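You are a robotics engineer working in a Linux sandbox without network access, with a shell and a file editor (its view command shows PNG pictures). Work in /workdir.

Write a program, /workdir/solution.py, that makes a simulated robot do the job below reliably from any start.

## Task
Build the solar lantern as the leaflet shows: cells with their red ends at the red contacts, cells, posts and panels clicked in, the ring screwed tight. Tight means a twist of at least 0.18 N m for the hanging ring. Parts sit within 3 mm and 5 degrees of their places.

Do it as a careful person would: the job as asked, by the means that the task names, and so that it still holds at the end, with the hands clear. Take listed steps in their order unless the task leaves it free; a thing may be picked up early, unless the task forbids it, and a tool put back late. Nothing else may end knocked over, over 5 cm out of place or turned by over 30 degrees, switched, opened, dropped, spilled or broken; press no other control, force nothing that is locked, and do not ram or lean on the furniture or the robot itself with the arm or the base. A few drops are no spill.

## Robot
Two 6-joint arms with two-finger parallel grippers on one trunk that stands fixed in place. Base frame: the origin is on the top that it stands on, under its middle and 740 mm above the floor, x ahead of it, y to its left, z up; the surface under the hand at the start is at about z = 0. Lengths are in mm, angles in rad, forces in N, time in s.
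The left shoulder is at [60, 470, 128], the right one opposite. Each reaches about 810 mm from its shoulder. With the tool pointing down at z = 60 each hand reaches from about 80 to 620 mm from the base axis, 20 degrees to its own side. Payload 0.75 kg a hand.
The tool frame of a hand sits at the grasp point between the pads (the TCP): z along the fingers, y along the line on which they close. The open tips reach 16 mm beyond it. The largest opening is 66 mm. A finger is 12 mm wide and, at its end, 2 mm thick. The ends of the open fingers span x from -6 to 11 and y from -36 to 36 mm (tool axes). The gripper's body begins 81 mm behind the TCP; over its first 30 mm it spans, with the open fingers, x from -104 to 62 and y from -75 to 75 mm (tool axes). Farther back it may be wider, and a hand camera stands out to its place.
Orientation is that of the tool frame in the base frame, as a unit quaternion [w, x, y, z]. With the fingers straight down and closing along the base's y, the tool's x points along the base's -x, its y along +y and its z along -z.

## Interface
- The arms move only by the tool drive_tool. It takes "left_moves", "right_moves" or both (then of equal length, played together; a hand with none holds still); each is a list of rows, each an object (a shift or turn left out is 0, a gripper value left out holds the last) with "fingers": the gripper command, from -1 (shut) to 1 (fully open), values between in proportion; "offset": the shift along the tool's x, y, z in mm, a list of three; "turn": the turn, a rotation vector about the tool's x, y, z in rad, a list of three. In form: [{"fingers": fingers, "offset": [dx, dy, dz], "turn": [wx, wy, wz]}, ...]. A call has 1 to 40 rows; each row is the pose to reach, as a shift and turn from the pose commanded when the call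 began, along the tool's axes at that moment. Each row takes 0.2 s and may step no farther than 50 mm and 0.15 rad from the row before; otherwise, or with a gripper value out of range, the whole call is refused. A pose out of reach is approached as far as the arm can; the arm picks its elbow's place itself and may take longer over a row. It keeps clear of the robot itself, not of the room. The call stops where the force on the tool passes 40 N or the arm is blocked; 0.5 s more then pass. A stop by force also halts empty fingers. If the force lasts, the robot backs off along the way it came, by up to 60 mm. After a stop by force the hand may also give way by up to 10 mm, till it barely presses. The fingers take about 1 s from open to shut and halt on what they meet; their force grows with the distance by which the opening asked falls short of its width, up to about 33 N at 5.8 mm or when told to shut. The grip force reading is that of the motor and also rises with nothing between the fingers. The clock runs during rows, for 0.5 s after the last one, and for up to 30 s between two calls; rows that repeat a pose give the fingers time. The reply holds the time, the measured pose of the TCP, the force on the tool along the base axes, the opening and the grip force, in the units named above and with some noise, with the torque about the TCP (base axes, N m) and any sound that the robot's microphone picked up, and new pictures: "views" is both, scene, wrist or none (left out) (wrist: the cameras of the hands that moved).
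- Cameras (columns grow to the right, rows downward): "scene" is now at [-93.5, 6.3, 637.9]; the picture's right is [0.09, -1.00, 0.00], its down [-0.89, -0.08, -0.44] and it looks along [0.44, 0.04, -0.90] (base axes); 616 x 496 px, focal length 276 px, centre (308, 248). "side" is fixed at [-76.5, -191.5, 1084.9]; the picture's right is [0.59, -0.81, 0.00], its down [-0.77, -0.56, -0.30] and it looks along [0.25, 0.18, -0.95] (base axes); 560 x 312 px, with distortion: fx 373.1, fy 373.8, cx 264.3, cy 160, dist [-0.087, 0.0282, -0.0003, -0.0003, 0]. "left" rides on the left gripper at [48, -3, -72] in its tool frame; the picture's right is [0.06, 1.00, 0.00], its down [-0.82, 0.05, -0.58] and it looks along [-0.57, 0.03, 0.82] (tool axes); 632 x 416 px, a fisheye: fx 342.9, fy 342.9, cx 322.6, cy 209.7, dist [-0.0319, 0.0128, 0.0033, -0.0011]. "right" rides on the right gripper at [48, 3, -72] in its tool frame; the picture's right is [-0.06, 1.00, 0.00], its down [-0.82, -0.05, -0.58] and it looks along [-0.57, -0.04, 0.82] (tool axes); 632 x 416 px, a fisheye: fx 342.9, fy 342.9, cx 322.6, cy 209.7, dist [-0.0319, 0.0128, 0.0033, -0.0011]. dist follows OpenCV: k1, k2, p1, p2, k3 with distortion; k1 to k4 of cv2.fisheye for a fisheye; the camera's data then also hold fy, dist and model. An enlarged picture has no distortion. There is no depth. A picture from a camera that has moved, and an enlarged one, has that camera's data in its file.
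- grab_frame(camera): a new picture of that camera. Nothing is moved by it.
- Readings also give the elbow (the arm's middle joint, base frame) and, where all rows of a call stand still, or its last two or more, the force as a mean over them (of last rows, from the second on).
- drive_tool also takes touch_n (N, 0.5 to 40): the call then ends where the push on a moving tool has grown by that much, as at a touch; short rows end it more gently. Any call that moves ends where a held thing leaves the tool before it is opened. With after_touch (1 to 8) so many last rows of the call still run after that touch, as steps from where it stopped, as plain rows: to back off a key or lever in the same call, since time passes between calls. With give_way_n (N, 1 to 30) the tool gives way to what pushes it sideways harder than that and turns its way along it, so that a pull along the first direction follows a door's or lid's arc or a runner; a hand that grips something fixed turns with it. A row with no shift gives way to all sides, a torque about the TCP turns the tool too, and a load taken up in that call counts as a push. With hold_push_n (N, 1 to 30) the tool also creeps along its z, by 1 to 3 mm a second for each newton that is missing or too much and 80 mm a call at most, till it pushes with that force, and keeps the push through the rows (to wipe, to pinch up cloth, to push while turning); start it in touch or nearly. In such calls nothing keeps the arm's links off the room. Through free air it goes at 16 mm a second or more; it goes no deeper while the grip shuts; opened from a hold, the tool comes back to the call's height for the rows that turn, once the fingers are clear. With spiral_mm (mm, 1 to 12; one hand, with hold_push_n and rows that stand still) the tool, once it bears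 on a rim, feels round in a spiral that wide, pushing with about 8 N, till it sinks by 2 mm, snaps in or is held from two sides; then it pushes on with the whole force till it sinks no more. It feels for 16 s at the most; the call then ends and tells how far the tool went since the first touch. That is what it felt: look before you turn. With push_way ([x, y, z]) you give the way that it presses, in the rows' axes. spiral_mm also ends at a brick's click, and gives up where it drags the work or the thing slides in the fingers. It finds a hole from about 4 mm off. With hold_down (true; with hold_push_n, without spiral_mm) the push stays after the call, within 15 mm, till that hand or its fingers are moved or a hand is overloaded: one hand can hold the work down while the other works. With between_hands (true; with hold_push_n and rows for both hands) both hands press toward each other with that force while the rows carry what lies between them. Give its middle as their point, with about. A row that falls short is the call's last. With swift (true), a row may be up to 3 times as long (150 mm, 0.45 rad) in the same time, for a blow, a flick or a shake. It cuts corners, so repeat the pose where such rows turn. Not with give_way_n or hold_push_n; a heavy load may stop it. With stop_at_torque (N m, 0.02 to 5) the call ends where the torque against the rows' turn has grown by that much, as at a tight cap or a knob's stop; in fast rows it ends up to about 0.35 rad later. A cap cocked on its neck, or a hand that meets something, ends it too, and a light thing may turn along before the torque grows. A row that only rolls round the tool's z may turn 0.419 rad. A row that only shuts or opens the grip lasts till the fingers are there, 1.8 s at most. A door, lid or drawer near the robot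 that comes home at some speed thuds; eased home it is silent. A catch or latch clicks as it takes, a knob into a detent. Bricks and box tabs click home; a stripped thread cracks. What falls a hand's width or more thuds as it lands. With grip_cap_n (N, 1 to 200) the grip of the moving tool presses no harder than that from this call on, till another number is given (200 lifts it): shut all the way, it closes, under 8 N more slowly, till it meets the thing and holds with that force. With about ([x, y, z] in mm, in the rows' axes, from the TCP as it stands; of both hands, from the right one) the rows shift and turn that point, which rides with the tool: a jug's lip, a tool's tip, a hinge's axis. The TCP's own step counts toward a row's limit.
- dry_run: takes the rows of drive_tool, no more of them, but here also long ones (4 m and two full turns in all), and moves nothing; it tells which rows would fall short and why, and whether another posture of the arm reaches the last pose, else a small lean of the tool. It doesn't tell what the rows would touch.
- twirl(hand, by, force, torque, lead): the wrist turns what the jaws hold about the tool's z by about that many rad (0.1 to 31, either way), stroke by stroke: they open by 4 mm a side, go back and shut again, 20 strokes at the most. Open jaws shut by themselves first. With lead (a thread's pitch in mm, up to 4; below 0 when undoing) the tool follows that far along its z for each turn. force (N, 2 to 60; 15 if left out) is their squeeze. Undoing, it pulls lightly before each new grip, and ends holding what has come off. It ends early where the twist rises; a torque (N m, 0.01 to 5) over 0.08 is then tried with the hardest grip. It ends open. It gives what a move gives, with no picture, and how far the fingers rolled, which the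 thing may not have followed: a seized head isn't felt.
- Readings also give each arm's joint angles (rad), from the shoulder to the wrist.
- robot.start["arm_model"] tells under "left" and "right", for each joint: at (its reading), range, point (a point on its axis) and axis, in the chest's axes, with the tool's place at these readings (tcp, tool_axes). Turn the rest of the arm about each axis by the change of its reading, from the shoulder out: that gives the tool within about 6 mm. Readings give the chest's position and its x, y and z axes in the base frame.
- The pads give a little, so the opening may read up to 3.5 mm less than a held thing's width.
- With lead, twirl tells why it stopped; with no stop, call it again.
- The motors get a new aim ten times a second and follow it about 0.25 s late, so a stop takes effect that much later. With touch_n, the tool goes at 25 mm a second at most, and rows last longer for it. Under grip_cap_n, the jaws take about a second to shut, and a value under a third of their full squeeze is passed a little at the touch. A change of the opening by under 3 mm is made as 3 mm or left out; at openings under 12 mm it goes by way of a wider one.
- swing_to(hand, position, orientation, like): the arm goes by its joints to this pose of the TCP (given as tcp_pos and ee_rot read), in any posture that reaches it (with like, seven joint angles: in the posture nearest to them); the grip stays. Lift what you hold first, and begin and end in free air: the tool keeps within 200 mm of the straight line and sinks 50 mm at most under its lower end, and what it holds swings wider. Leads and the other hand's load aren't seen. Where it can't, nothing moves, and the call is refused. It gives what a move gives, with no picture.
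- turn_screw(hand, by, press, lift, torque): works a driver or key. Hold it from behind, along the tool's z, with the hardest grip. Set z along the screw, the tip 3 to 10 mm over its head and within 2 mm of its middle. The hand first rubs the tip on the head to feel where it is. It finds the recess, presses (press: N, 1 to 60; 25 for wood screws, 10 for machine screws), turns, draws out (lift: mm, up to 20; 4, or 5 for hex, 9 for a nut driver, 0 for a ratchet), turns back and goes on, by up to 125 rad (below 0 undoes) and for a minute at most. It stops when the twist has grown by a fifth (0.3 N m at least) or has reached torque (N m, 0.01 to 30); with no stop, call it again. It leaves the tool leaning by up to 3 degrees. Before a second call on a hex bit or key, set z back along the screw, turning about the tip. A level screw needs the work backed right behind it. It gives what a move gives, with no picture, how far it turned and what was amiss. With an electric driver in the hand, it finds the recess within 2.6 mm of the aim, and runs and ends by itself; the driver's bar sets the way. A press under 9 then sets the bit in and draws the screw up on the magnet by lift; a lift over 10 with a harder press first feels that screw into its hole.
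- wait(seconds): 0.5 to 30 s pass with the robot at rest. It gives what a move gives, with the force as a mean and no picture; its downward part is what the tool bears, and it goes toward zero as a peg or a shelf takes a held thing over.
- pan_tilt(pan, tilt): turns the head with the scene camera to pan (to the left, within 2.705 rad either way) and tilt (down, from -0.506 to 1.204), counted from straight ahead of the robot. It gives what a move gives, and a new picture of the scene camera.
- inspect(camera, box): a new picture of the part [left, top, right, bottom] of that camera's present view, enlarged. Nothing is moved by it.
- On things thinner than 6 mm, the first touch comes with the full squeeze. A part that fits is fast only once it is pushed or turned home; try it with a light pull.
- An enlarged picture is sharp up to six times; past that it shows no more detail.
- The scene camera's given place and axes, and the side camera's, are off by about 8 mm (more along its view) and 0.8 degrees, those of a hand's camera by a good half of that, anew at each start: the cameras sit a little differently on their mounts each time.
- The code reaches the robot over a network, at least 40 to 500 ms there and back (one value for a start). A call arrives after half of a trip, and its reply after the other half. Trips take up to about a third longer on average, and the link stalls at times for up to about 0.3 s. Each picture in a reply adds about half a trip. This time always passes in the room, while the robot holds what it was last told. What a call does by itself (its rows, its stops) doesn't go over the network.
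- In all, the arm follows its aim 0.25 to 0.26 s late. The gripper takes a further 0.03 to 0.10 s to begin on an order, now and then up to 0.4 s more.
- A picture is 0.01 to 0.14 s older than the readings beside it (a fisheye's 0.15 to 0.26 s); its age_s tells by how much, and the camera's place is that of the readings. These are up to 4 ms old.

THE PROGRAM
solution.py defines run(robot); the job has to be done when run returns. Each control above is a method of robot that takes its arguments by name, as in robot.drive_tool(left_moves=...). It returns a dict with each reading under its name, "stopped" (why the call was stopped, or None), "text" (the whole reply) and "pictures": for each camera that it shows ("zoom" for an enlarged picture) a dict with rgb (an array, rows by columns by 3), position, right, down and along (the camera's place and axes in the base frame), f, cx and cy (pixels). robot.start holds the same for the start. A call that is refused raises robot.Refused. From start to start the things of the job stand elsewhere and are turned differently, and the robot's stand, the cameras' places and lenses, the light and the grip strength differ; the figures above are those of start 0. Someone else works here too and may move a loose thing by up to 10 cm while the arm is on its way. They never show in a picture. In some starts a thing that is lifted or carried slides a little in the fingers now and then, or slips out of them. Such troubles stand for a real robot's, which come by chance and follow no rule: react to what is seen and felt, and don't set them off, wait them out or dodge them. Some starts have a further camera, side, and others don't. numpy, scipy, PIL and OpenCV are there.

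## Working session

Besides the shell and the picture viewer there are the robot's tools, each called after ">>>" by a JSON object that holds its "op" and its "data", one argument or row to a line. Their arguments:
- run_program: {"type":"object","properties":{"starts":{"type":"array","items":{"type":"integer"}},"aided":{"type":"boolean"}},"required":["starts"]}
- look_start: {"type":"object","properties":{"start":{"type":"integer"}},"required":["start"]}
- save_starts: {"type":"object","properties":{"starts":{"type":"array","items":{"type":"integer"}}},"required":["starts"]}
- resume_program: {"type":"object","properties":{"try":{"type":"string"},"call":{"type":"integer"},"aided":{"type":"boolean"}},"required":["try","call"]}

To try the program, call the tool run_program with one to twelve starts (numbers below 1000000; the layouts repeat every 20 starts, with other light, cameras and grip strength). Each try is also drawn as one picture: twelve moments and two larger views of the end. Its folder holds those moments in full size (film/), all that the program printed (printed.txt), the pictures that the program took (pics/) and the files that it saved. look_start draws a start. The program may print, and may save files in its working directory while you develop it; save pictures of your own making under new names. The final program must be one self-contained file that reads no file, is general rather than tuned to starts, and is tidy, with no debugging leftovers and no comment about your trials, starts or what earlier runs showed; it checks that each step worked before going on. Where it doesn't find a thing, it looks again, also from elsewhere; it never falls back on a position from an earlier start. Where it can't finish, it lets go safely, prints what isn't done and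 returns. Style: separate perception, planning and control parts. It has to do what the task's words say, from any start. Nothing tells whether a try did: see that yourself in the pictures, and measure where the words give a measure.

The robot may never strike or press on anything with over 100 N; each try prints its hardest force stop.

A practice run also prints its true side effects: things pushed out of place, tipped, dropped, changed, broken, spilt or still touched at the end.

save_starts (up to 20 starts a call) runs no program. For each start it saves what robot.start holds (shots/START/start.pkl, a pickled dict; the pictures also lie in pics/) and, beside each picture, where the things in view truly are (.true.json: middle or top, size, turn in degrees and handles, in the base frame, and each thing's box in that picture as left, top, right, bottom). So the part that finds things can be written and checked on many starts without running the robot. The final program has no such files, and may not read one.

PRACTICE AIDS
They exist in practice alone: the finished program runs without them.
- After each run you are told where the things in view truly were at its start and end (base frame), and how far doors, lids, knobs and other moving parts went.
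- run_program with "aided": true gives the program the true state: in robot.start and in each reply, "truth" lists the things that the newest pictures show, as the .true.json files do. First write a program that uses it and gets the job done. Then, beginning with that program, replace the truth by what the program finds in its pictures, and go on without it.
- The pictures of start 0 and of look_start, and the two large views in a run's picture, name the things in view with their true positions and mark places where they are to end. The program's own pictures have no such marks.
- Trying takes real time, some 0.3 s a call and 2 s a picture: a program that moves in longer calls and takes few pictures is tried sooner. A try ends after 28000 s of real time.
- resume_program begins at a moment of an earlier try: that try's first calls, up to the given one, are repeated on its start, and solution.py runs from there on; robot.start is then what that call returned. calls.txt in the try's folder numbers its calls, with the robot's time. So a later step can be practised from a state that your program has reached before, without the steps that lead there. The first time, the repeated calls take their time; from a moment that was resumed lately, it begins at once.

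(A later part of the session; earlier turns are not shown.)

```bash
cd /workdir && for r in 039_start44 043_start66 044_start77 049_start98 054_start116 054_start117; do echo "=== $r"; awk '/> install solar panel/{c++} c>=1' runs/$r/log.txt | grep -E "install|let_go|< slide|< relax|CALL|> push|> grasp|! |< press|truth|< dip" | awk '/> secure|> push/{p++} {print}' | cut -c1-170 | grep -B12 -m1 -A14 "> push" | head -40; done | head -170
```

```text
=== 039_start44
[1169 1991s]     CALL drive_tool None ['stops so far: 1, the hardest at 42 N']
[1169 1991s]    < dip (230.0,18.9,148.9 y79.1 l169.5) -4.50  miss [ 0.37 -0.38  0.42] droop[-3.54 -4.24] F[-2.3  6.8  4. ] w24.8 load(0.3,31.4,131.2 y179.9 l0.6)
[1170 1992s]     CALL drive_tool None ['stops so far: 1, the hardest at 42 N']
[1170 1992s]    < slide (230.0,18.9,143.9 y79.1 l169.5)  miss [ 0.4  -0.38  5.28][-0.2  -0.16 -0.23] F[ 0.9 -2.2 11.4] w24.8 load(0.4,31.4,131.2 y179.8 l0.3)
[1171 1994s]    CALL wait None ['stops so far: 1, the hardest at 42 N']
[1174 1996s]     CALL drive_tool None ['stops so far: 1, the hardest at 42 N']
[1174 1996s]    < relax  F[ 0.7  0.2 -2.4] w24.8 load(0.5,31.8,130.7 y179.7 l0.6)
[1174 1996s]   > let_go left base (-0.0,31.0,128.8 y180.0 l0.0)
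[1175 1997s]    CALL drive_tool None ['stops so far: 1, the hardest at 42 N']
[1176 2000s]     CALL drive_tool None ['stops so far: 1, the hardest at 42 N']
[1176 2000s]    < slide (233.3,25.8,189.1 y78.8 l168.9)  miss [-1.32  0.66  0.74][-0.2  -0.24 -0.28] F[ 0.8 -1.6 -3.4] w28.9
[1177 2001s]    CALL drive_tool None ['stops so far: 1, the hardest at 42 N']
[1177 2001s]   > push solar panel
[1178 2003s]    CALL drive_tool None ['stops so far: 1, the hardest at 42 N']
[1179 2006s]     CALL drive_tool None ['stops so far: 1, the hardest at 42 N']
[1180 2008s]     CALL drive_tool None ['stops so far: 1, the hardest at 42 N']
[1180 2008s]    < slide (227.3,-10.4,155.7 y109.4 l168.0)  miss [-0.53  0.76  0.03][-0.08 -0.13 -0.39] F[ 1.2 -0.7  3.3] w0.0
[1181 2010s]     CALL drive_tool None ['stops so far: 1, the hardest at 42 N']
[1181 2010s]    < slide (227.3,-10.4,148.7 y109.4 l168.0)  miss [ 0.07 -0.24  4.93][-0.16 -0.06 -0.22] F[ 1.1 -1.2  8. ] w0.0
[1182 2011s]      CALL drive_tool None ['stops so far: 1, the hardest at 42 N']
[1182 2011s]     < press int64 10.80 F[ 0.   0.3 10.8] w0.0
[1183 2013s]      CALL drive_tool None ['stops so far: 1, the hardest at 42 N']
[1183 2013s]     < press int64 17.49 F[ 3.3 -5.1 16.4] w0.0
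[1184 2014s]      CALL drive_tool None ['stops so far: 1, the hardest at 42 N']
[1184 2014s]     < press int64 20.15 F[ 2.5 -4.4 19.5] w0.0
[1185 2016s]      CALL drive_tool None ['stops so far: 1, the hardest at 42 N']
[1185 2016s]     < press int64 19.61 F[-0.5 -0.1 19.6] w0.0
=== 043_start66
[943 1397s]    < slide (24.2,-274.7,42.0 y-90.1 l176.0)  miss [ 0.87 -0.49  0.38][ 0.12  0.13 -0.17] F[-0.2 -5.2 -0.7] w24.8
[944 1399s]    < slide (24.2,-274.7,62.0 y-90.1 l169.9)  miss [ 0.3  -0.46 -0.19][ 0.09 -0.14 -0.15] F[-0.5 -4.8 -0.4] w24.8
[956 1419s]    < slide (240.3,-1.2,158.8 y96.9 l169.2)  miss [-0.11 -0.86 -1.37][-0.18  0.37 -0.22] F[ 0.5 -1.   3.1] w24.8 load(1.1,30.7,140.5 y179.8 l0.9)
[957 1420s]    < slide (240.3,-1.2,158.8 y96.9 l169.2)  miss [0.81 1.46 2.97][ 0.26 -0.21 -0.13] F[-0.2 -0.1 -3.5] w24.8 load(-1.2,32.0,145.1 y179.9 l1.5)
[958 1422s]    < slide (240.3,-1.2,158.8 y96.9 l169.2)  miss [-0.8   0.75  0.45][ 0.24  0.09 -0.05] F[ 3.8 10.5  1.6] w24.8 load(-0.7,30.2,142.6 y180.0 l1.4)
[959 1423s]    < dip (240.5,-0.7,148.2 y96.8 l170.3) 7  miss [-0.52 -1.54  6.1 ] droop[ 1.66 -3.08] F[-3.4 -8.4 -1.6] w24.8 load(1.5,30.3,136.9 y180.0 l0.5)
[963 1425s]    < dip (240.4,-0.8,148.4 y96.8 l170.3) 3.50  miss [0.3  0.04 5.49] droop[ 0.99 -3.17] F[-1.  -1.4  1.2] w24.8 load(0.0,31.3,136.3 y180.0 l0.7)
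[964 1426s]    < dip (240.4,-0.8,148.4 y96.8 l170.3) -4.50  miss [ 0.33  0.18 -0.  ] droop[ 0.99 -3.17] F[-3.3 -7.7  2.1] w24.8 load(-0.1,31.4,130.8 y180.0 l0.2)
[965 1427s]    < slide (240.4,-0.8,143.4 y96.8 l170.3)  miss [0.38 0.25 4.77][ 0.22 -0.21 -0.02] F[ 1.   3.7 11.8] w24.8 load(-0.3,31.5,130.7 y180.0 l0.3)
[969 1430s]    < relax  F[0.6 0.5 0.6] w24.8 load(-0.0,31.5,131.2 y179.9 l0.2)
[969 1430s]   > let_go right base (-0.0,31.0,128.8 y180.0 l0.0)
[971 1433s]    < slide (240.9,-8.2,188.1 y96.8 l170.3)  miss [-0.03  0.28  0.05][-0.22  0.02  0.08] F[ 1.   1.6 -3.8] w28.7
[972 1435s]   > push solar panel
[975 1444s]    < slide (239.8,30.7,155.2 y-109.9 l168.0)  miss [0.43 0.74 2.04][ 0.35 -0.19 -0.02] F[ 6.1 14.4  2.4] w0.0
[976 1446s]    < slide (239.8,30.7,155.2 y-109.9 l168.0)  miss [-0.08 -0.57 -2.27][-0.47  0.17  0.05] F[-0.8 -0.6  1.7] w0.0
[977 1447s]    < slide (239.8,30.7,155.2 y-109.9 l168.0)  miss [-0.18 -0.67 -2.07][-0.41  0.14  0.04] F[ 3.2  6.  -2.3] w0.0
[978 1448s]    < slide (239.8,30.7,148.2 y-109.9 l168.0)  miss [0.12 0.11 4.64][ 0.44 -0.26  0.16] F[ 5.4 12.5  3.9] w0.0
[979 1450s]     < press int64 8.99 F[-3.4 -7.3  4. ] w0.0
[980 1452s]     < press int64 15.05 F[ 2.1  4.2 14.3] w0.0
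[981 1453s]     < press int64 14.32 F[-2.6 -4.9 13.2] w0.0
[982 1455s]     < press int64 16.79 F[-2.2 -4.6 16. ] w0.0
[983 1456s]      CALL drive_tool None ['heard: snap']
[983 1456s]     < press int64 21.07 F[-1.5 -3.  20.8] w0.0
[984 1458s]     < relax  F[3.2 4.6 2.4] w0.0
[985 1460s]    < slide (240.0,30.8,176.7 y-109.5 l168.1)  miss [ 0.23 -0.17  0.72][ 0.16 -0.17 -0.21] F[ -4.9 -10.4  -3.4] w0.0
[985 1460s] > install solar panel (0.0,-31.0,128.8 y0.0 l0.0)
[995 1478s]    > grasp solar panel Grasp
=== 044_start77
[1594 3000s]     < slide (20.4,-225.9,54.7 y-88.8 l168.7)  miss [-0.46  0.57 -0.36][ 0.23 -0.05  0.23] F[-1.9  0.5  3.2] w37.4
[1595 3002s]     < slide (22.3,-222.4,35.1 y-88.8 l168.7)  miss [ 0.57 -0.12 -0.92][ 0.01 -0.01  0.06] F[-0.6 -0.9  3.1] w37.4
[1597 3005s]    < slide (21.8,-222.4,59.1 y-88.9 l168.6)  miss [ 0.13  0.02 -0.74][-0.14 -0.02  0.07] F[-0.6  0.4 -4.9] w24.8
[1608 3024s]    < slide (234.4,-5.4,159.0 y-93.5 l167.1)  miss [0.46 0.26 1.18][ 0.12  0.07 -0.3 ] F[ 5.1 10.5  1. ] w24.8 load(-0.1,31.5,143.1 y-0.3 l1.3)
[1609 3025s]    < slide (234.4,-5.4,159.0 y-93.5 l167.1)  miss [-0.14 -0.24  0.09][-0.09  0.    0.01] F[ 1.3 -1.  -0.2] w24.8 load(0.5,30.8,141.9 y0.0 l1.1)
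[1610 3026s]    < dip (234.6,-4.9,148.6 y-93.6 l168.2) 7  miss [ 0.39 -1.69  7.16] droop[-0.92 -2.19] F[-1.5 -5.7 -0.5] w24.8 load(1.7,31.5,138.0 y-0.0 l0.4)
[1614 3029s]    < dip (234.5,-5.1,148.4 y-93.6 l168.3) 3.50  miss [-0.45 -1.08  3.6 ] droop[-0.72  1.74] F[-4.2 -8.1 -1.8] w24.8 load(1.1,30.6,134.4 y-0.0 l0.1)
[1615 3031s]    < dip (234.5,-5.1,148.4 y-93.6 l168.3) -4.50  miss [0.03 0.79 2.12] droop[-0.72  1.74] F[ -3.1 -10.2   4.1] w24.8 load(-0.8,31.0,132.9 y0.0 l0.2)
[1616 3032s]    < slide (234.5,-5.1,143.4 y-93.6 l168.3)  miss [0.92 0.84 5.23][ 0.63 -0.34 -0.02] F[ 0.6  2.9 11.8] w24.8 load(-1.1,31.9,131.4 y-0.0 l0.7)
[1620 3036s]    < relax  F[-0.9 -4.1 -2.1] w24.8 load(-0.8,32.1,131.5 y0.1 l0.8)
[1620 3036s]   > let_go right base (-0.0,31.0,128.8 y0.0 l0.0)
[1622 3041s]    < slide (234.4,-12.2,188.1 y-93.9 l167.3)  miss [ 0.43  0.5  -0.42][ 0.12 -0.08  0.19] F[ 0.8  0.2 -4.9] w29.0
[1623 3042s]   > push solar panel
[1626 3049s]    < slide (241.7,25.3,155.6 y-110.3 l168.0)  miss [ 0.51 -0.13 -1.45][-0.07 -0.2   0.07] F[2.5 8.3 3.6] w0.0
[1627 3050s]    < slide (241.7,25.3,155.6 y-110.3 l168.0)  miss [0.32 0.8  3.53][ 0.24 -0.03 -0.07] F[-4.  -8.8 -3.8] w0.0
[1628 3052s]    < slide (241.7,25.3,155.6 y-110.3 l168.0)  miss [0.31 1.1  2.83][ 0.38 -0.1   0.17] F[1.9 3.9 2.7] w0.0
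[1629 3054s]    < slide (241.7,25.3,148.6 y-110.3 l168.0)  miss [0.1  0.37 4.54][ 0.49 -0.16 -0.11] F[4.  8.7 9. ] w0.0
[1630 3055s]     < press int64 12.54 F[ -4.4 -11.    4.1] w0.0
[1631 3057s]     < press int64 11.96 F[-3.4 -7.8  8.4] w0.0
[1632 3059s]     < press int64 14.95 F[-3.1 -6.5 13.1] w0.0
[1633 3061s]     < press int64 19.00 F[-1.3 -2.4 18.8] w0.0
[1634 3062s]     < press int64 22.41 F[ 0.  -0.8 22.4] w0.0
[1635 3064s]     < press int64 22.40 F[-4.6 -7.5 20.6] w0.0
[1636 3066s]     < press int64 28.69 F[-2.6 -4.6 28.2] w0.0
[1637 3068s]     < press int64 32.87 F[-1.3 -1.7 32.8] w0.0
[1638 3071s]     < relax  F[-3.4 -7.6 -2.6] w0.0
[1639 3073s]    < slide (242.7,26.5,178.9 y-110.0 l168.2)  miss [ 0.85  0.83 -1.61][-0.07 -0.11  0.24] F[ -5.9 -11.2  -4.5] w0.0
=== 049_start98
[933 1703s]    > grasp solar panel Grasp
[942 1725s]     < slide (18.1,-221.9,55.0 y-89.9 l170.0)  miss [-0.28  0.75  0.31][0.23 0.09 0.06] F[-2.1 -0.5  3.2] w37.8
[943 1727s]     < slide (18.1,-218.4,35.3 y-89.9 l170.0)  miss [0.04 0.42 0.38][ 0.31 -0.2   0.3 ] F[0.1 0.8 4.1] w37.8
[945 1731s]    < slide (16.9,-218.3,59.8 y-90.0 l169.8)  miss [ 0.57  0.01 -0.77][ 0.12  0.02 -0.26] F[ 0.9 -0.9 -4.2] w24.8
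[956 1750s]    < slide (243.4,7.7,159.2 y-73.7 l168.5)  miss [-0.25 -0.08 -0.26][-0.04  0.19 -0.29] F[ 3.7 12.5  1.6] w24.8 load(0.1,30.7,141.6 y-0.3 l1.1)
[957 1752s]    < dip (243.6,8.2,148.7 y-73.8 l169.5) 7  miss [-0.77 -0.68  5.64] droop[ 0.53 -1.74] F[-2.4 -7.  -0.2] w24.8 load(0.4,30.1,136.4 y0.2 l0.5)
[961 1755s]    < dip (243.5,8.3,148.7 y-73.7 l169.5) 3.50  miss [ 0.3  -0.55  3.26] droop[-0.58 -0.5 ] F[-1.6 -5.   1.2] w24.8 load(0.6,31.1,134.1 y-0.1 l0.2)
[962 1757s]    < dip (243.5,8.3,148.7 y-73.7 l169.5) -4.50  miss [-0.34 -0.34  0.86] droop[-0.58 -0.5 ] F[ -3.5 -10.6   4. ] w24.8 load(0.2,30.6,131.7 y0.2 l0.1)
[963 1758s]    < slide (243.5,8.3,143.7 y-73.7 l169.5)  miss [-0.08 -0.11  5.66][0.18 0.09 0.17] F[ 1.8  2.6 13.4] w24.8 load(0.0,30.8,131.6 y0.2 l0.2)
[964 1760s]    < relax  F[1.4 1.4 1. ] w24.8 load(-0.4,31.5,133.0 y0.1 l0.3)
[967 1761s]   > let_go right base (0.0,31.0,128.8 y0.0 l0.0)
[969 1766s]    < slide (245.5,0.6,190.2 y-73.6 l169.4)  miss [ 1.05 -0.08  1.87][0.15 0.03 0.07] F[-0.1  1.5 -3.9] w28.9
[970 1767s]   > push solar panel
[973 1775s]     < slide (240.6,35.2,155.2 y-111.0 l156.0)  miss [0.47 0.3  2.2 ][ 0.37 -0.14  0.08] F[ 6.3 13.1  1.8] w0.0
[974 1776s]     < slide (240.6,35.2,155.2 y-111.0 l156.0)  miss [ 0.29  0.22 -1.45][0.08 0.13 0.01] F[-0.2 -0.4  2.3] w0.0
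[975 1778s]     < slide (240.6,35.2,155.2 y-111.0 l156.0)  miss [0.06 0.4  1.83][0.08 0.02 0.14] F[ 0.4 -1.5 -2.9] w0.0
[976 1780s]     < slide (240.6,35.2,148.2 y-111.0 l156.0)  miss [0.92 1.09 5.56][ 0.62 -0.41  0.24] F[4.3 7.2 7. ] w0.0
[977 1782s]     < press int64 7.88 F[-0.9 -1.4  7.7] w0.0
[978 1784s]     < press int64 15.42 F[ 2.1  3.8 14.8] w0.0
[979 1786s]     < press int64 13.71 F[-1.9 -3.2 13.2] w0.0
[980 1787s]     < press int64 17.93 F[-1.5 -3.1 17.6] w0.0
[981 1789s]     < press int64 20.05 F[-4.  -5.7 18.8] w0.0
[982 1791s]     < press int64 28.47 F[ 0.9  5.1 28. ] w0.0
[983 1793s]     < press int64 29.64 F[-1.4 -0.6 29.6] w0.0
[984 1795s]     < press int64 30.50 F[-6.4 -9.4 28.3] w0.0
[985 1798s]     < relax  F[2.2 2.1 1.8] w0.0
[986 1800s]    < slide (242.2,36.2,178.5 y-111.0 l155.2)  miss [-0.16 -0.72 -0.71][-0.11  0.11  0.13] F[ 0.6  0.9 -3.8] w0.0
=== 054_start116
[955 1409s]    > grasp solar panel Grasp
[962 1418s]     < slide (20.1,-226.4,52.4 y-88.7 l168.1)  miss [ 1.52 -0.37 -0.79][ 0.05  0.01 -0.11] F[-0.3  0.9  2.6] w37.7
[963 1420s]     < slide (22.3,-222.9,32.8 y-88.7 l168.1)  miss [0.32 0.13 0.46][0.07 0.01 0.14] F[-1.   1.4  3.8] w37.7
[965 1423s]    < slide (21.6,-222.4,57.8 y-88.7 l168.0)  miss [-0.37 -1.16 -0.37][-0.21 -0.   -0.03] F[-1.2 -0.5 -5.3] w24.8
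[976 1437s]    < slide (227.0,-8.5,158.8 y-103.6 l166.2)  miss [-0.33  0.03  0.27][ 0.12  0.17 -0.01] F[ 4.8 11.4  0.9] w24.8 load(0.2,30.6,142.1 y-0.0 l1.3)
[977 1438s]    < dip (227.2,-7.9,148.5 y-103.6 l167.3) 7  miss [-0.61 -0.45  7.71] droop[-1.29 -3.1 ] F[-1.9 -2.6  0.9] w24.8 load(0.6,30.5,138.5 y-0.1 l0.8)
[981 1441s]    < dip (227.2,-7.8,148.8 y-103.6 l167.3) 3.50  miss [-0.14 -0.29  3.06] droop[-0.64 -3.33] F[-1.9 -7.9 -1.5] w24.8 load(0.3,30.9,133.9 y-0.1 l0.5)
[982 1442s]    < dip (227.2,-7.8,148.8 y-103.6 l167.3) -4.50  miss [ 0.53 -0.18  0.85] droop[-0.64 -3.33] F[ -3.  -10.5   3.7] w24.8 load(0.0,31.6,131.6 y-0.0 l0.1)
[983 1443s]    < slide (227.2,-7.8,143.8 y-103.6 l167.3)  miss [0.7  0.3  5.22][ 0.27 -0.57  0.16] F[ 0.9  1.4 12. ] w24.8 load(-0.6,31.7,131.3 y0.2 l0.6)
[984 1444s]    < relax  F[-0.2 -4.7 -2.5] w24.8 load(-0.4,31.7,131.4 y0.1 l0.6)
[987 1445s]   > let_go right base (0.0,31.0,128.8 y-0.0 l0.0)
[989 1449s]    < slide (224.4,-14.3,188.8 y-103.7 l166.5)  miss [-0.5   0.98  0.99][ 0.32 -0.07 -0.05] F[ 0.6  0.3 -5.2] w29.0
[990 1450s]   > push solar panel
[993 1456s]     < slide (239.6,21.3,155.5 y-110.2 l168.0)  miss [-1.06 -0.56 -2.08][-0.19  0.1   0.32] F[-1.2 -3.9  2.9] w0.0
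[994 1458s]     < slide (239.6,21.3,155.5 y-110.2 l168.0)  miss [-0.27 -0.27  1.54][-0.08 -0.07  0.17] F[-3.6 -7.9 -4.3] w0.0
[995 1459s]     < slide (239.6,21.3,155.5 y-110.2 l168.0)  miss [-0.36 -0.76 -1.57][-0.23  0.    0.02] F[2.  6.7 1. ] w0.0
[996 1460s]     < slide (239.6,21.3,148.5 y-110.2 l168.0)  miss [-0.26  0.24  4.84][0.38 0.05 0.17] F[ 3.   4.8 11.2] w0.0
[997 1461s]     < press int64 10.02 F[0.7 1.4 9.9] w0.0
[998 1463s]     < press int64 11.69 F[-0.2 -2.1 11.5] w0.0
[999 1464s]     < press int64 20.15 F[ 3.4  6.7 18.7] w0.0
[1000 1466s]     < press int64 17.94 F[ 0.2 -2.2 17.8] w0.0
[1001 1467s]     < press int64 19.75 F[-2.4 -6.5 18.5] w0.0
[1002 1469s]     < press int64 27.66 F[ 2.2  2.  27.5] w0.0
[1003 1470s]     < press int64 28.83 F[-1.6 -4.7 28.4] w0.0
[1004 1472s]     < press int64 33.92 F[ 1.1 -0.5 33.9] w0.0
[1005 1474s]     < relax  F[2.5 4.2 2.5] w0.0
[1006 1476s]    < slide (239.2,21.1,178.6 y-110.0 l167.8)  miss [ 0.53  0.74 -0.58][ 0.22 -0.06 -0.15] F[ -5.6 -12.2  -4. ] w0.0
=== 054_start117
[958 1490s]    < slide (231.8,-7.2,160.4 y-95.6 l165.7)  miss [ 0.07 -0.25  0.34][-0.  0. -0.] F[ 4.2 11.6  1.2] w24.8 load(0.5,31.0,142.2 y0.0 l1.2)
[959 1492s]    < dip (232.0,-6.6,150.0 y-95.6 l166.8) 7  miss [ 0.52  0.51 10.14] droop[-0.67 -5.24] F[-0.5 -0.8  2.3] w24.8 load(-0.5,31.5,140.9 y-0.0 l1.4)
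[963 1495s]    < slide (231.6,-7.2,160.2 y-95.6 l165.7)  miss [0.93 0.06 1.93][ 0.35 -0.12 -0.35] F[ 1.6 -0.5 -4.5] w24.8 load(-0.0,32.1,143.9 y-0.3 l1.6)
[964 1496s]    < slide (231.6,-7.2,160.2 y-95.6 l165.7)  miss [0.42 0.77 1.94][ 0.4  -0.33  0.07] F[-0.2 -1.8  1.3] w24.8 load(-0.7,31.3,144.0 y0.1 l1.7)
[965 1497s]    < slide (231.6,-7.2,160.2 y-95.6 l165.7)  miss [-0.86 -1.06 -1.58][-0.5   0.21  0.07] F[-4.  -6.4 -2.7] w24.8 load(1.5,30.1,139.9 y0.1 l0.7)
[966 1498s]    < dip (231.8,-6.7,149.9 y-95.7 l166.9) 7  miss [ 0.18 -0.31  7.15] droop[-0.31 -4.21] F[-2.7 -6.2 -0.8] w24.8 load(0.3,31.2,137.9 y-0.4 l0.7)
[970 1501s]    < dip (232.2,-6.5,150.3 y-95.8 l166.9) 3.50  miss [-0.46  0.02  5.38] droop[ 0.02 -4.29] F[-1.2 -3.4  1.8] w24.8 load(0.0,30.5,136.2 y-0.0 l0.6)
[971 1502s]    < dip (232.2,-6.5,150.3 y-95.8 l166.9) -4.50  miss [-0.13 -0.03 -0.14] droop[ 0.02 -4.29] F[-2.6 -7.   2.9] w24.8 load(0.0,30.9,130.7 y0.0 l0.2)
[972 1504s]    < slide (232.2,-6.5,145.3 y-95.8 l166.9)  miss [0.02 0.51 4.71][0.45 0.07 0.11] F[ 0.1  3.8 10.1] w24.8 load(-0.6,30.9,130.7 y0.1 l0.5)
[973 1505s]    < relax  F[ 0.8  0.6 -0.7] w24.8 load(-0.6,30.9,131.0 y0.2 l0.5)
[976 1506s]   > let_go right base (0.0,31.0,128.8 y-0.0 l0.0)
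[978 1510s]    < slide (231.3,-15.3,189.2 y-95.8 l166.4)  miss [ 0.89 -0.19  1.61][ 0.18  0.01 -0.06] F[-0.1  1.1 -3.6] w28.8
[979 1512s]   > push solar panel
[982 1519s]     < slide (237.8,26.1,156.1 y-65.0 l168.0)  miss [-0.33 -1.44  1.57][-0.04  0.02  0.27] F[ 5.9 10.3  1.3] w0.0
[983 1520s]     < slide (237.8,26.1,156.1 y-65.0 l168.0)  miss [0.47 0.15 0.97][ 0.36 -0.26  0.11] F[ 0.4 -1.3  1.7] w0.0
[984 1521s]     < slide (237.8,26.1,149.1 y-65.0 l168.0)  miss [ 0.08 -1.07  3.76][0.24 0.04 0.15] F[ 6.4 13.7  8.8] w0.0
[985 1523s]     < press int64 12.06 F[ -5.2 -10.    4.3] w0.0
[986 1525s]     < press int64 11.96 F[-1.5 -2.5 11.6] w0.0
[987 1526s]     < press int64 16.74 F[-3.9 -8.3 14. ] w0.0
[988 1528s]     < press int64 18.52 F[-1.9 -3.9 18. ] w0.0
[989 1529s]      CALL drive_tool None ['heard: snap']
[989 1529s]     < press int64 29.05 F[ 4.8  9.  27.2] w0.0
[990 1531s]     < relax  F[1.7 2.5 0.3] w0.0
[991 1534s]    < slide (238.4,25.1,176.9 y-64.8 l167.9)  miss [ 0.05 -0.25  0.19][ 0.14 -0.03  0.06] F[ -6.9 -17.   -5.2] w0.0
[991 1534s] > install solar panel (0.0,-31.0,128.8 y0.0 l0.0)
[991 1534s]    > grasp solar panel Grasp
[998 1549s]     < slide (23.4,-275.8,54.3 y90.2 l170.1)  miss [-0.31 -0.9   0.24][-0.33  0.12 -0.03] F[-0.4 -0.1  3. ] w38.2
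```

```bash
cd /workdir && sed -n 60,120p src/b_kit.py; grep -n "def plan_push" -A28 src/*.py; grep -n "def summit" -A14 src/*.py
```

```text
               for s in SIDES for t in SIDES]
    return Shape([block(both(56), both(46), (4, 16), "white"), drum(13, (16, 28), "white"), spot(3.7, 28, "hole"),
                  block(both(52), both(42), (0, 4), "white", seen=False)] + sockets)


def column_shape():
    strips = [block((10, 12.6), both(2.2), (7.5, 49), "gold", at=flat(0, 0, 0, a)) for a in range(0, 360, 45)]
    return Shape([drum(12, (0, 56), "grey"), spot(3.9, 56, "hole")] + strips)


def cone_shape():
    return Shape([drum(23, (0, 13.9), "sheen", rims=(False, False)),
                  drum(23, (13.9, 14), "mirror", rims=(False, True)), spot(3.7, 14, "bore")])


def post_shape():
    solids = [block(both(3), both(3), (8, 93), "groove"), block(both(4), both(4), (0, 8), "black")]
    for s in SIDES:
        for t in SIDES:
            rib = (s * 1.9, s * 6), (t * 1.9, t * 6)
            solids += [block(*rib, (8, 90), "black"),
                       taper((*rib, 90), ((s * 3.55, s * 6), (t * 3.55, t * 6), 93), "black")]
    return Shape(solids)


def pane_shape(width):
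    full, blunt = (both(width / 2), both(1.5)), (both(width / 2 - 0.75), both(0.75))
    return Shape([block(*full, (3, 80), "frost"), taper((*full, 80), (*blunt, 83), "frost", smooth=True, rims=(False, "soft")),
                  taper((*blunt, 0), (*full, 3), "frost", smooth=True, rims=("soft", False))], rack=24)


def roof_shape():
    return Shape([block(both(60), both(50), (5.5, 10.6), "yellow"), drum(13, (10.6, 23), "yellow"), spot(3.7, 23, "ochre")])


def seal_shape():
    return Shape([drum(11, (0, 8), "red"), spot(3.7, 8, "hole")])


def ring_shape():
    section = circle(4, 0, 12) + [14.9, 0, 0]
    turns = [section @ rot_y(a).T + HOOP for a in np.linspace(0, 360, 19)]
    hoop = [Solid(a, b, "black", smooth=True, rims=(False, False)) for a, b in zip(turns, turns[1:])]
    return Shape(hoop + [drum(11, (0, 14), "black")])


def panel_shape():
    return Shape([block(both(45), both(13), (0, 5), "solar")])


def leaflet_shape():
    return Shape([block((0, 2), both(214), (0, 296), "paper", at=Pose(R=rot_y(35)))])


def foot_shape():
    return Shape([drum(110, (0, 11), "casing", corners=8, at=flat(0, 0, 0, 22.5)),
                  drum(68, (11, 80), "casing", corners=16), drum(58, (80, 160), "casing", corners=12),
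                  block((-190, -70), both(55), (0, 70), "casing")])


def mast_shape():
src/e_kin.py:487:def plan_push(hand, room, point, way=np.zeros(3)):
src/e_kin.py-488-    """The tool's pose that sets the shut fingertips on a point from above, with room to go some way from there; or None."""
src/e_kin.py-489-    for tilt in (0, 12, 24, 36):
src/e_kin.py-490-        leans = [rot_z(a) @ rot_y(tilt) @ rot_z(-a) for a in range(0, 360, 45 if tilt else 360)]
src/e_kin.py-491-        poses = [Pose(point, lean) @ grip(0, 0, hand.azimuth(point) + yaw) for lean in leans for yaw in range(0, 360, 45)]
src/e_kin.py-492-        options = [(pose, [(pose.raised(6), 0), (pose.raised(20), 0), (pose.raised(6).shifted(way), 0)])
src/e_kin.py-493-                   for pose in poses if untried(hand, pose)]
src/e_kin.py-494-        for _, pose in ranked(hand, room, options, -2.5)[:3]:
src/e_kin.py-495-            if plan_route(hand, room, pose.raised(20)):
src/e_kin.py-496-                return pose
src/e_kin.py-497-    return None
src/e_kin.py-498-
src/e_kin.py-499-
src/e_kin.py-500-def ways_to_drag(part, bodies):
src/e_kin.py-501-    """The shifts along the work top that take a part past the bodies; first those that leave a hand the most room over it."""
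src/e_kin.py-502-    skin = part.pose(part.shape.skin[::3]) + [0, 0, 2]
src/e_kin.py-503-    least = min(3.0, berth(skin, bodies).min() - 1)
src/e_kin.py-504-    ways = [way for way in circle(60, 0, 16) if 70 < (part.centre + way)[0] < 310
src/e_kin.py-505-            and all(berth(skin + share * way, bodies).min() > least for share in (0.3, 0.65, 1))]
src/e_kin.py-506-    return sorted(ways, key=lambda way: -berth(part.centre + way + [[0, 0, 20], [0, 0, 90]], bodies).sum())
src/e_kin.py-507-
src/e_kin.py-508-
src/e_kin.py-509-def tray_under(parts):
src/e_kin.py-510-    """The tray that these parts wait on, taken to be a little wider than they stand."""
src/e_kin.py-511-    corners = corners_of(parts)
src/e_kin.py-512-    low, high = corners.min(0) - 20, corners.max(0) + 20
src/e_kin.py-513-    return Body(Shape([block((low[0], high[0]), (low[1], high[1]), (0, TRAY_TOP), "slate")]))
src/e_kin.py-514-
src/e_kin.py-515-
src/e_kin.py:480:def summit(bodies, point):
src/e_kin.py-481-    """The highest point of the bodies that lies straight over or under a point, or beside it by 2 mm; None if there is none."""
src/e_kin.py-482-    above = point * [1, 1, 0] + [0, 0, 300]
src/e_kin.py-483-    depth = min(cast(bodies, above + [dx, 0, 0], np.array([[0, 0, -1.0]]))[0][0] for dx in (0, 2))
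src/e_kin.py-484-    return above - [0, 0, depth] if depth < 300 else None
src/e_kin.py-485-
src/e_kin.py-486-
src/e_kin.py-487-def plan_push(hand, room, point, way=np.zeros(3)):
src/e_kin.py-488-    """The tool's pose that sets the shut fingertips on a point from above, with room to go some way from there; or None."""
src/e_kin.py-489-    for tilt in (0, 12, 24, 36):
src/e_kin.py-490-        leans = [rot_z(a) @ rot_y(tilt) @ rot_z(-a) for a in range(0, 360, 45 if tilt else 360)]
src/e_kin.py-491-        poses = [Pose(point, lean) @ grip(0, 0, hand.azimuth(point) + yaw) for lean in leans for yaw in range(0, 360, 45)]
src/e_kin.py-492-        options = [(pose, [(pose.raised(6), 0), (pose.raised(20), 0), (pose.raised(6).shifted(way), 0)])
src/e_kin.py-493-                   for pose in poses if untried(hand, pose)]
src/e_kin.py-494-        for _, pose in ranked(hand, room, options, -2.5)[:3]:
```

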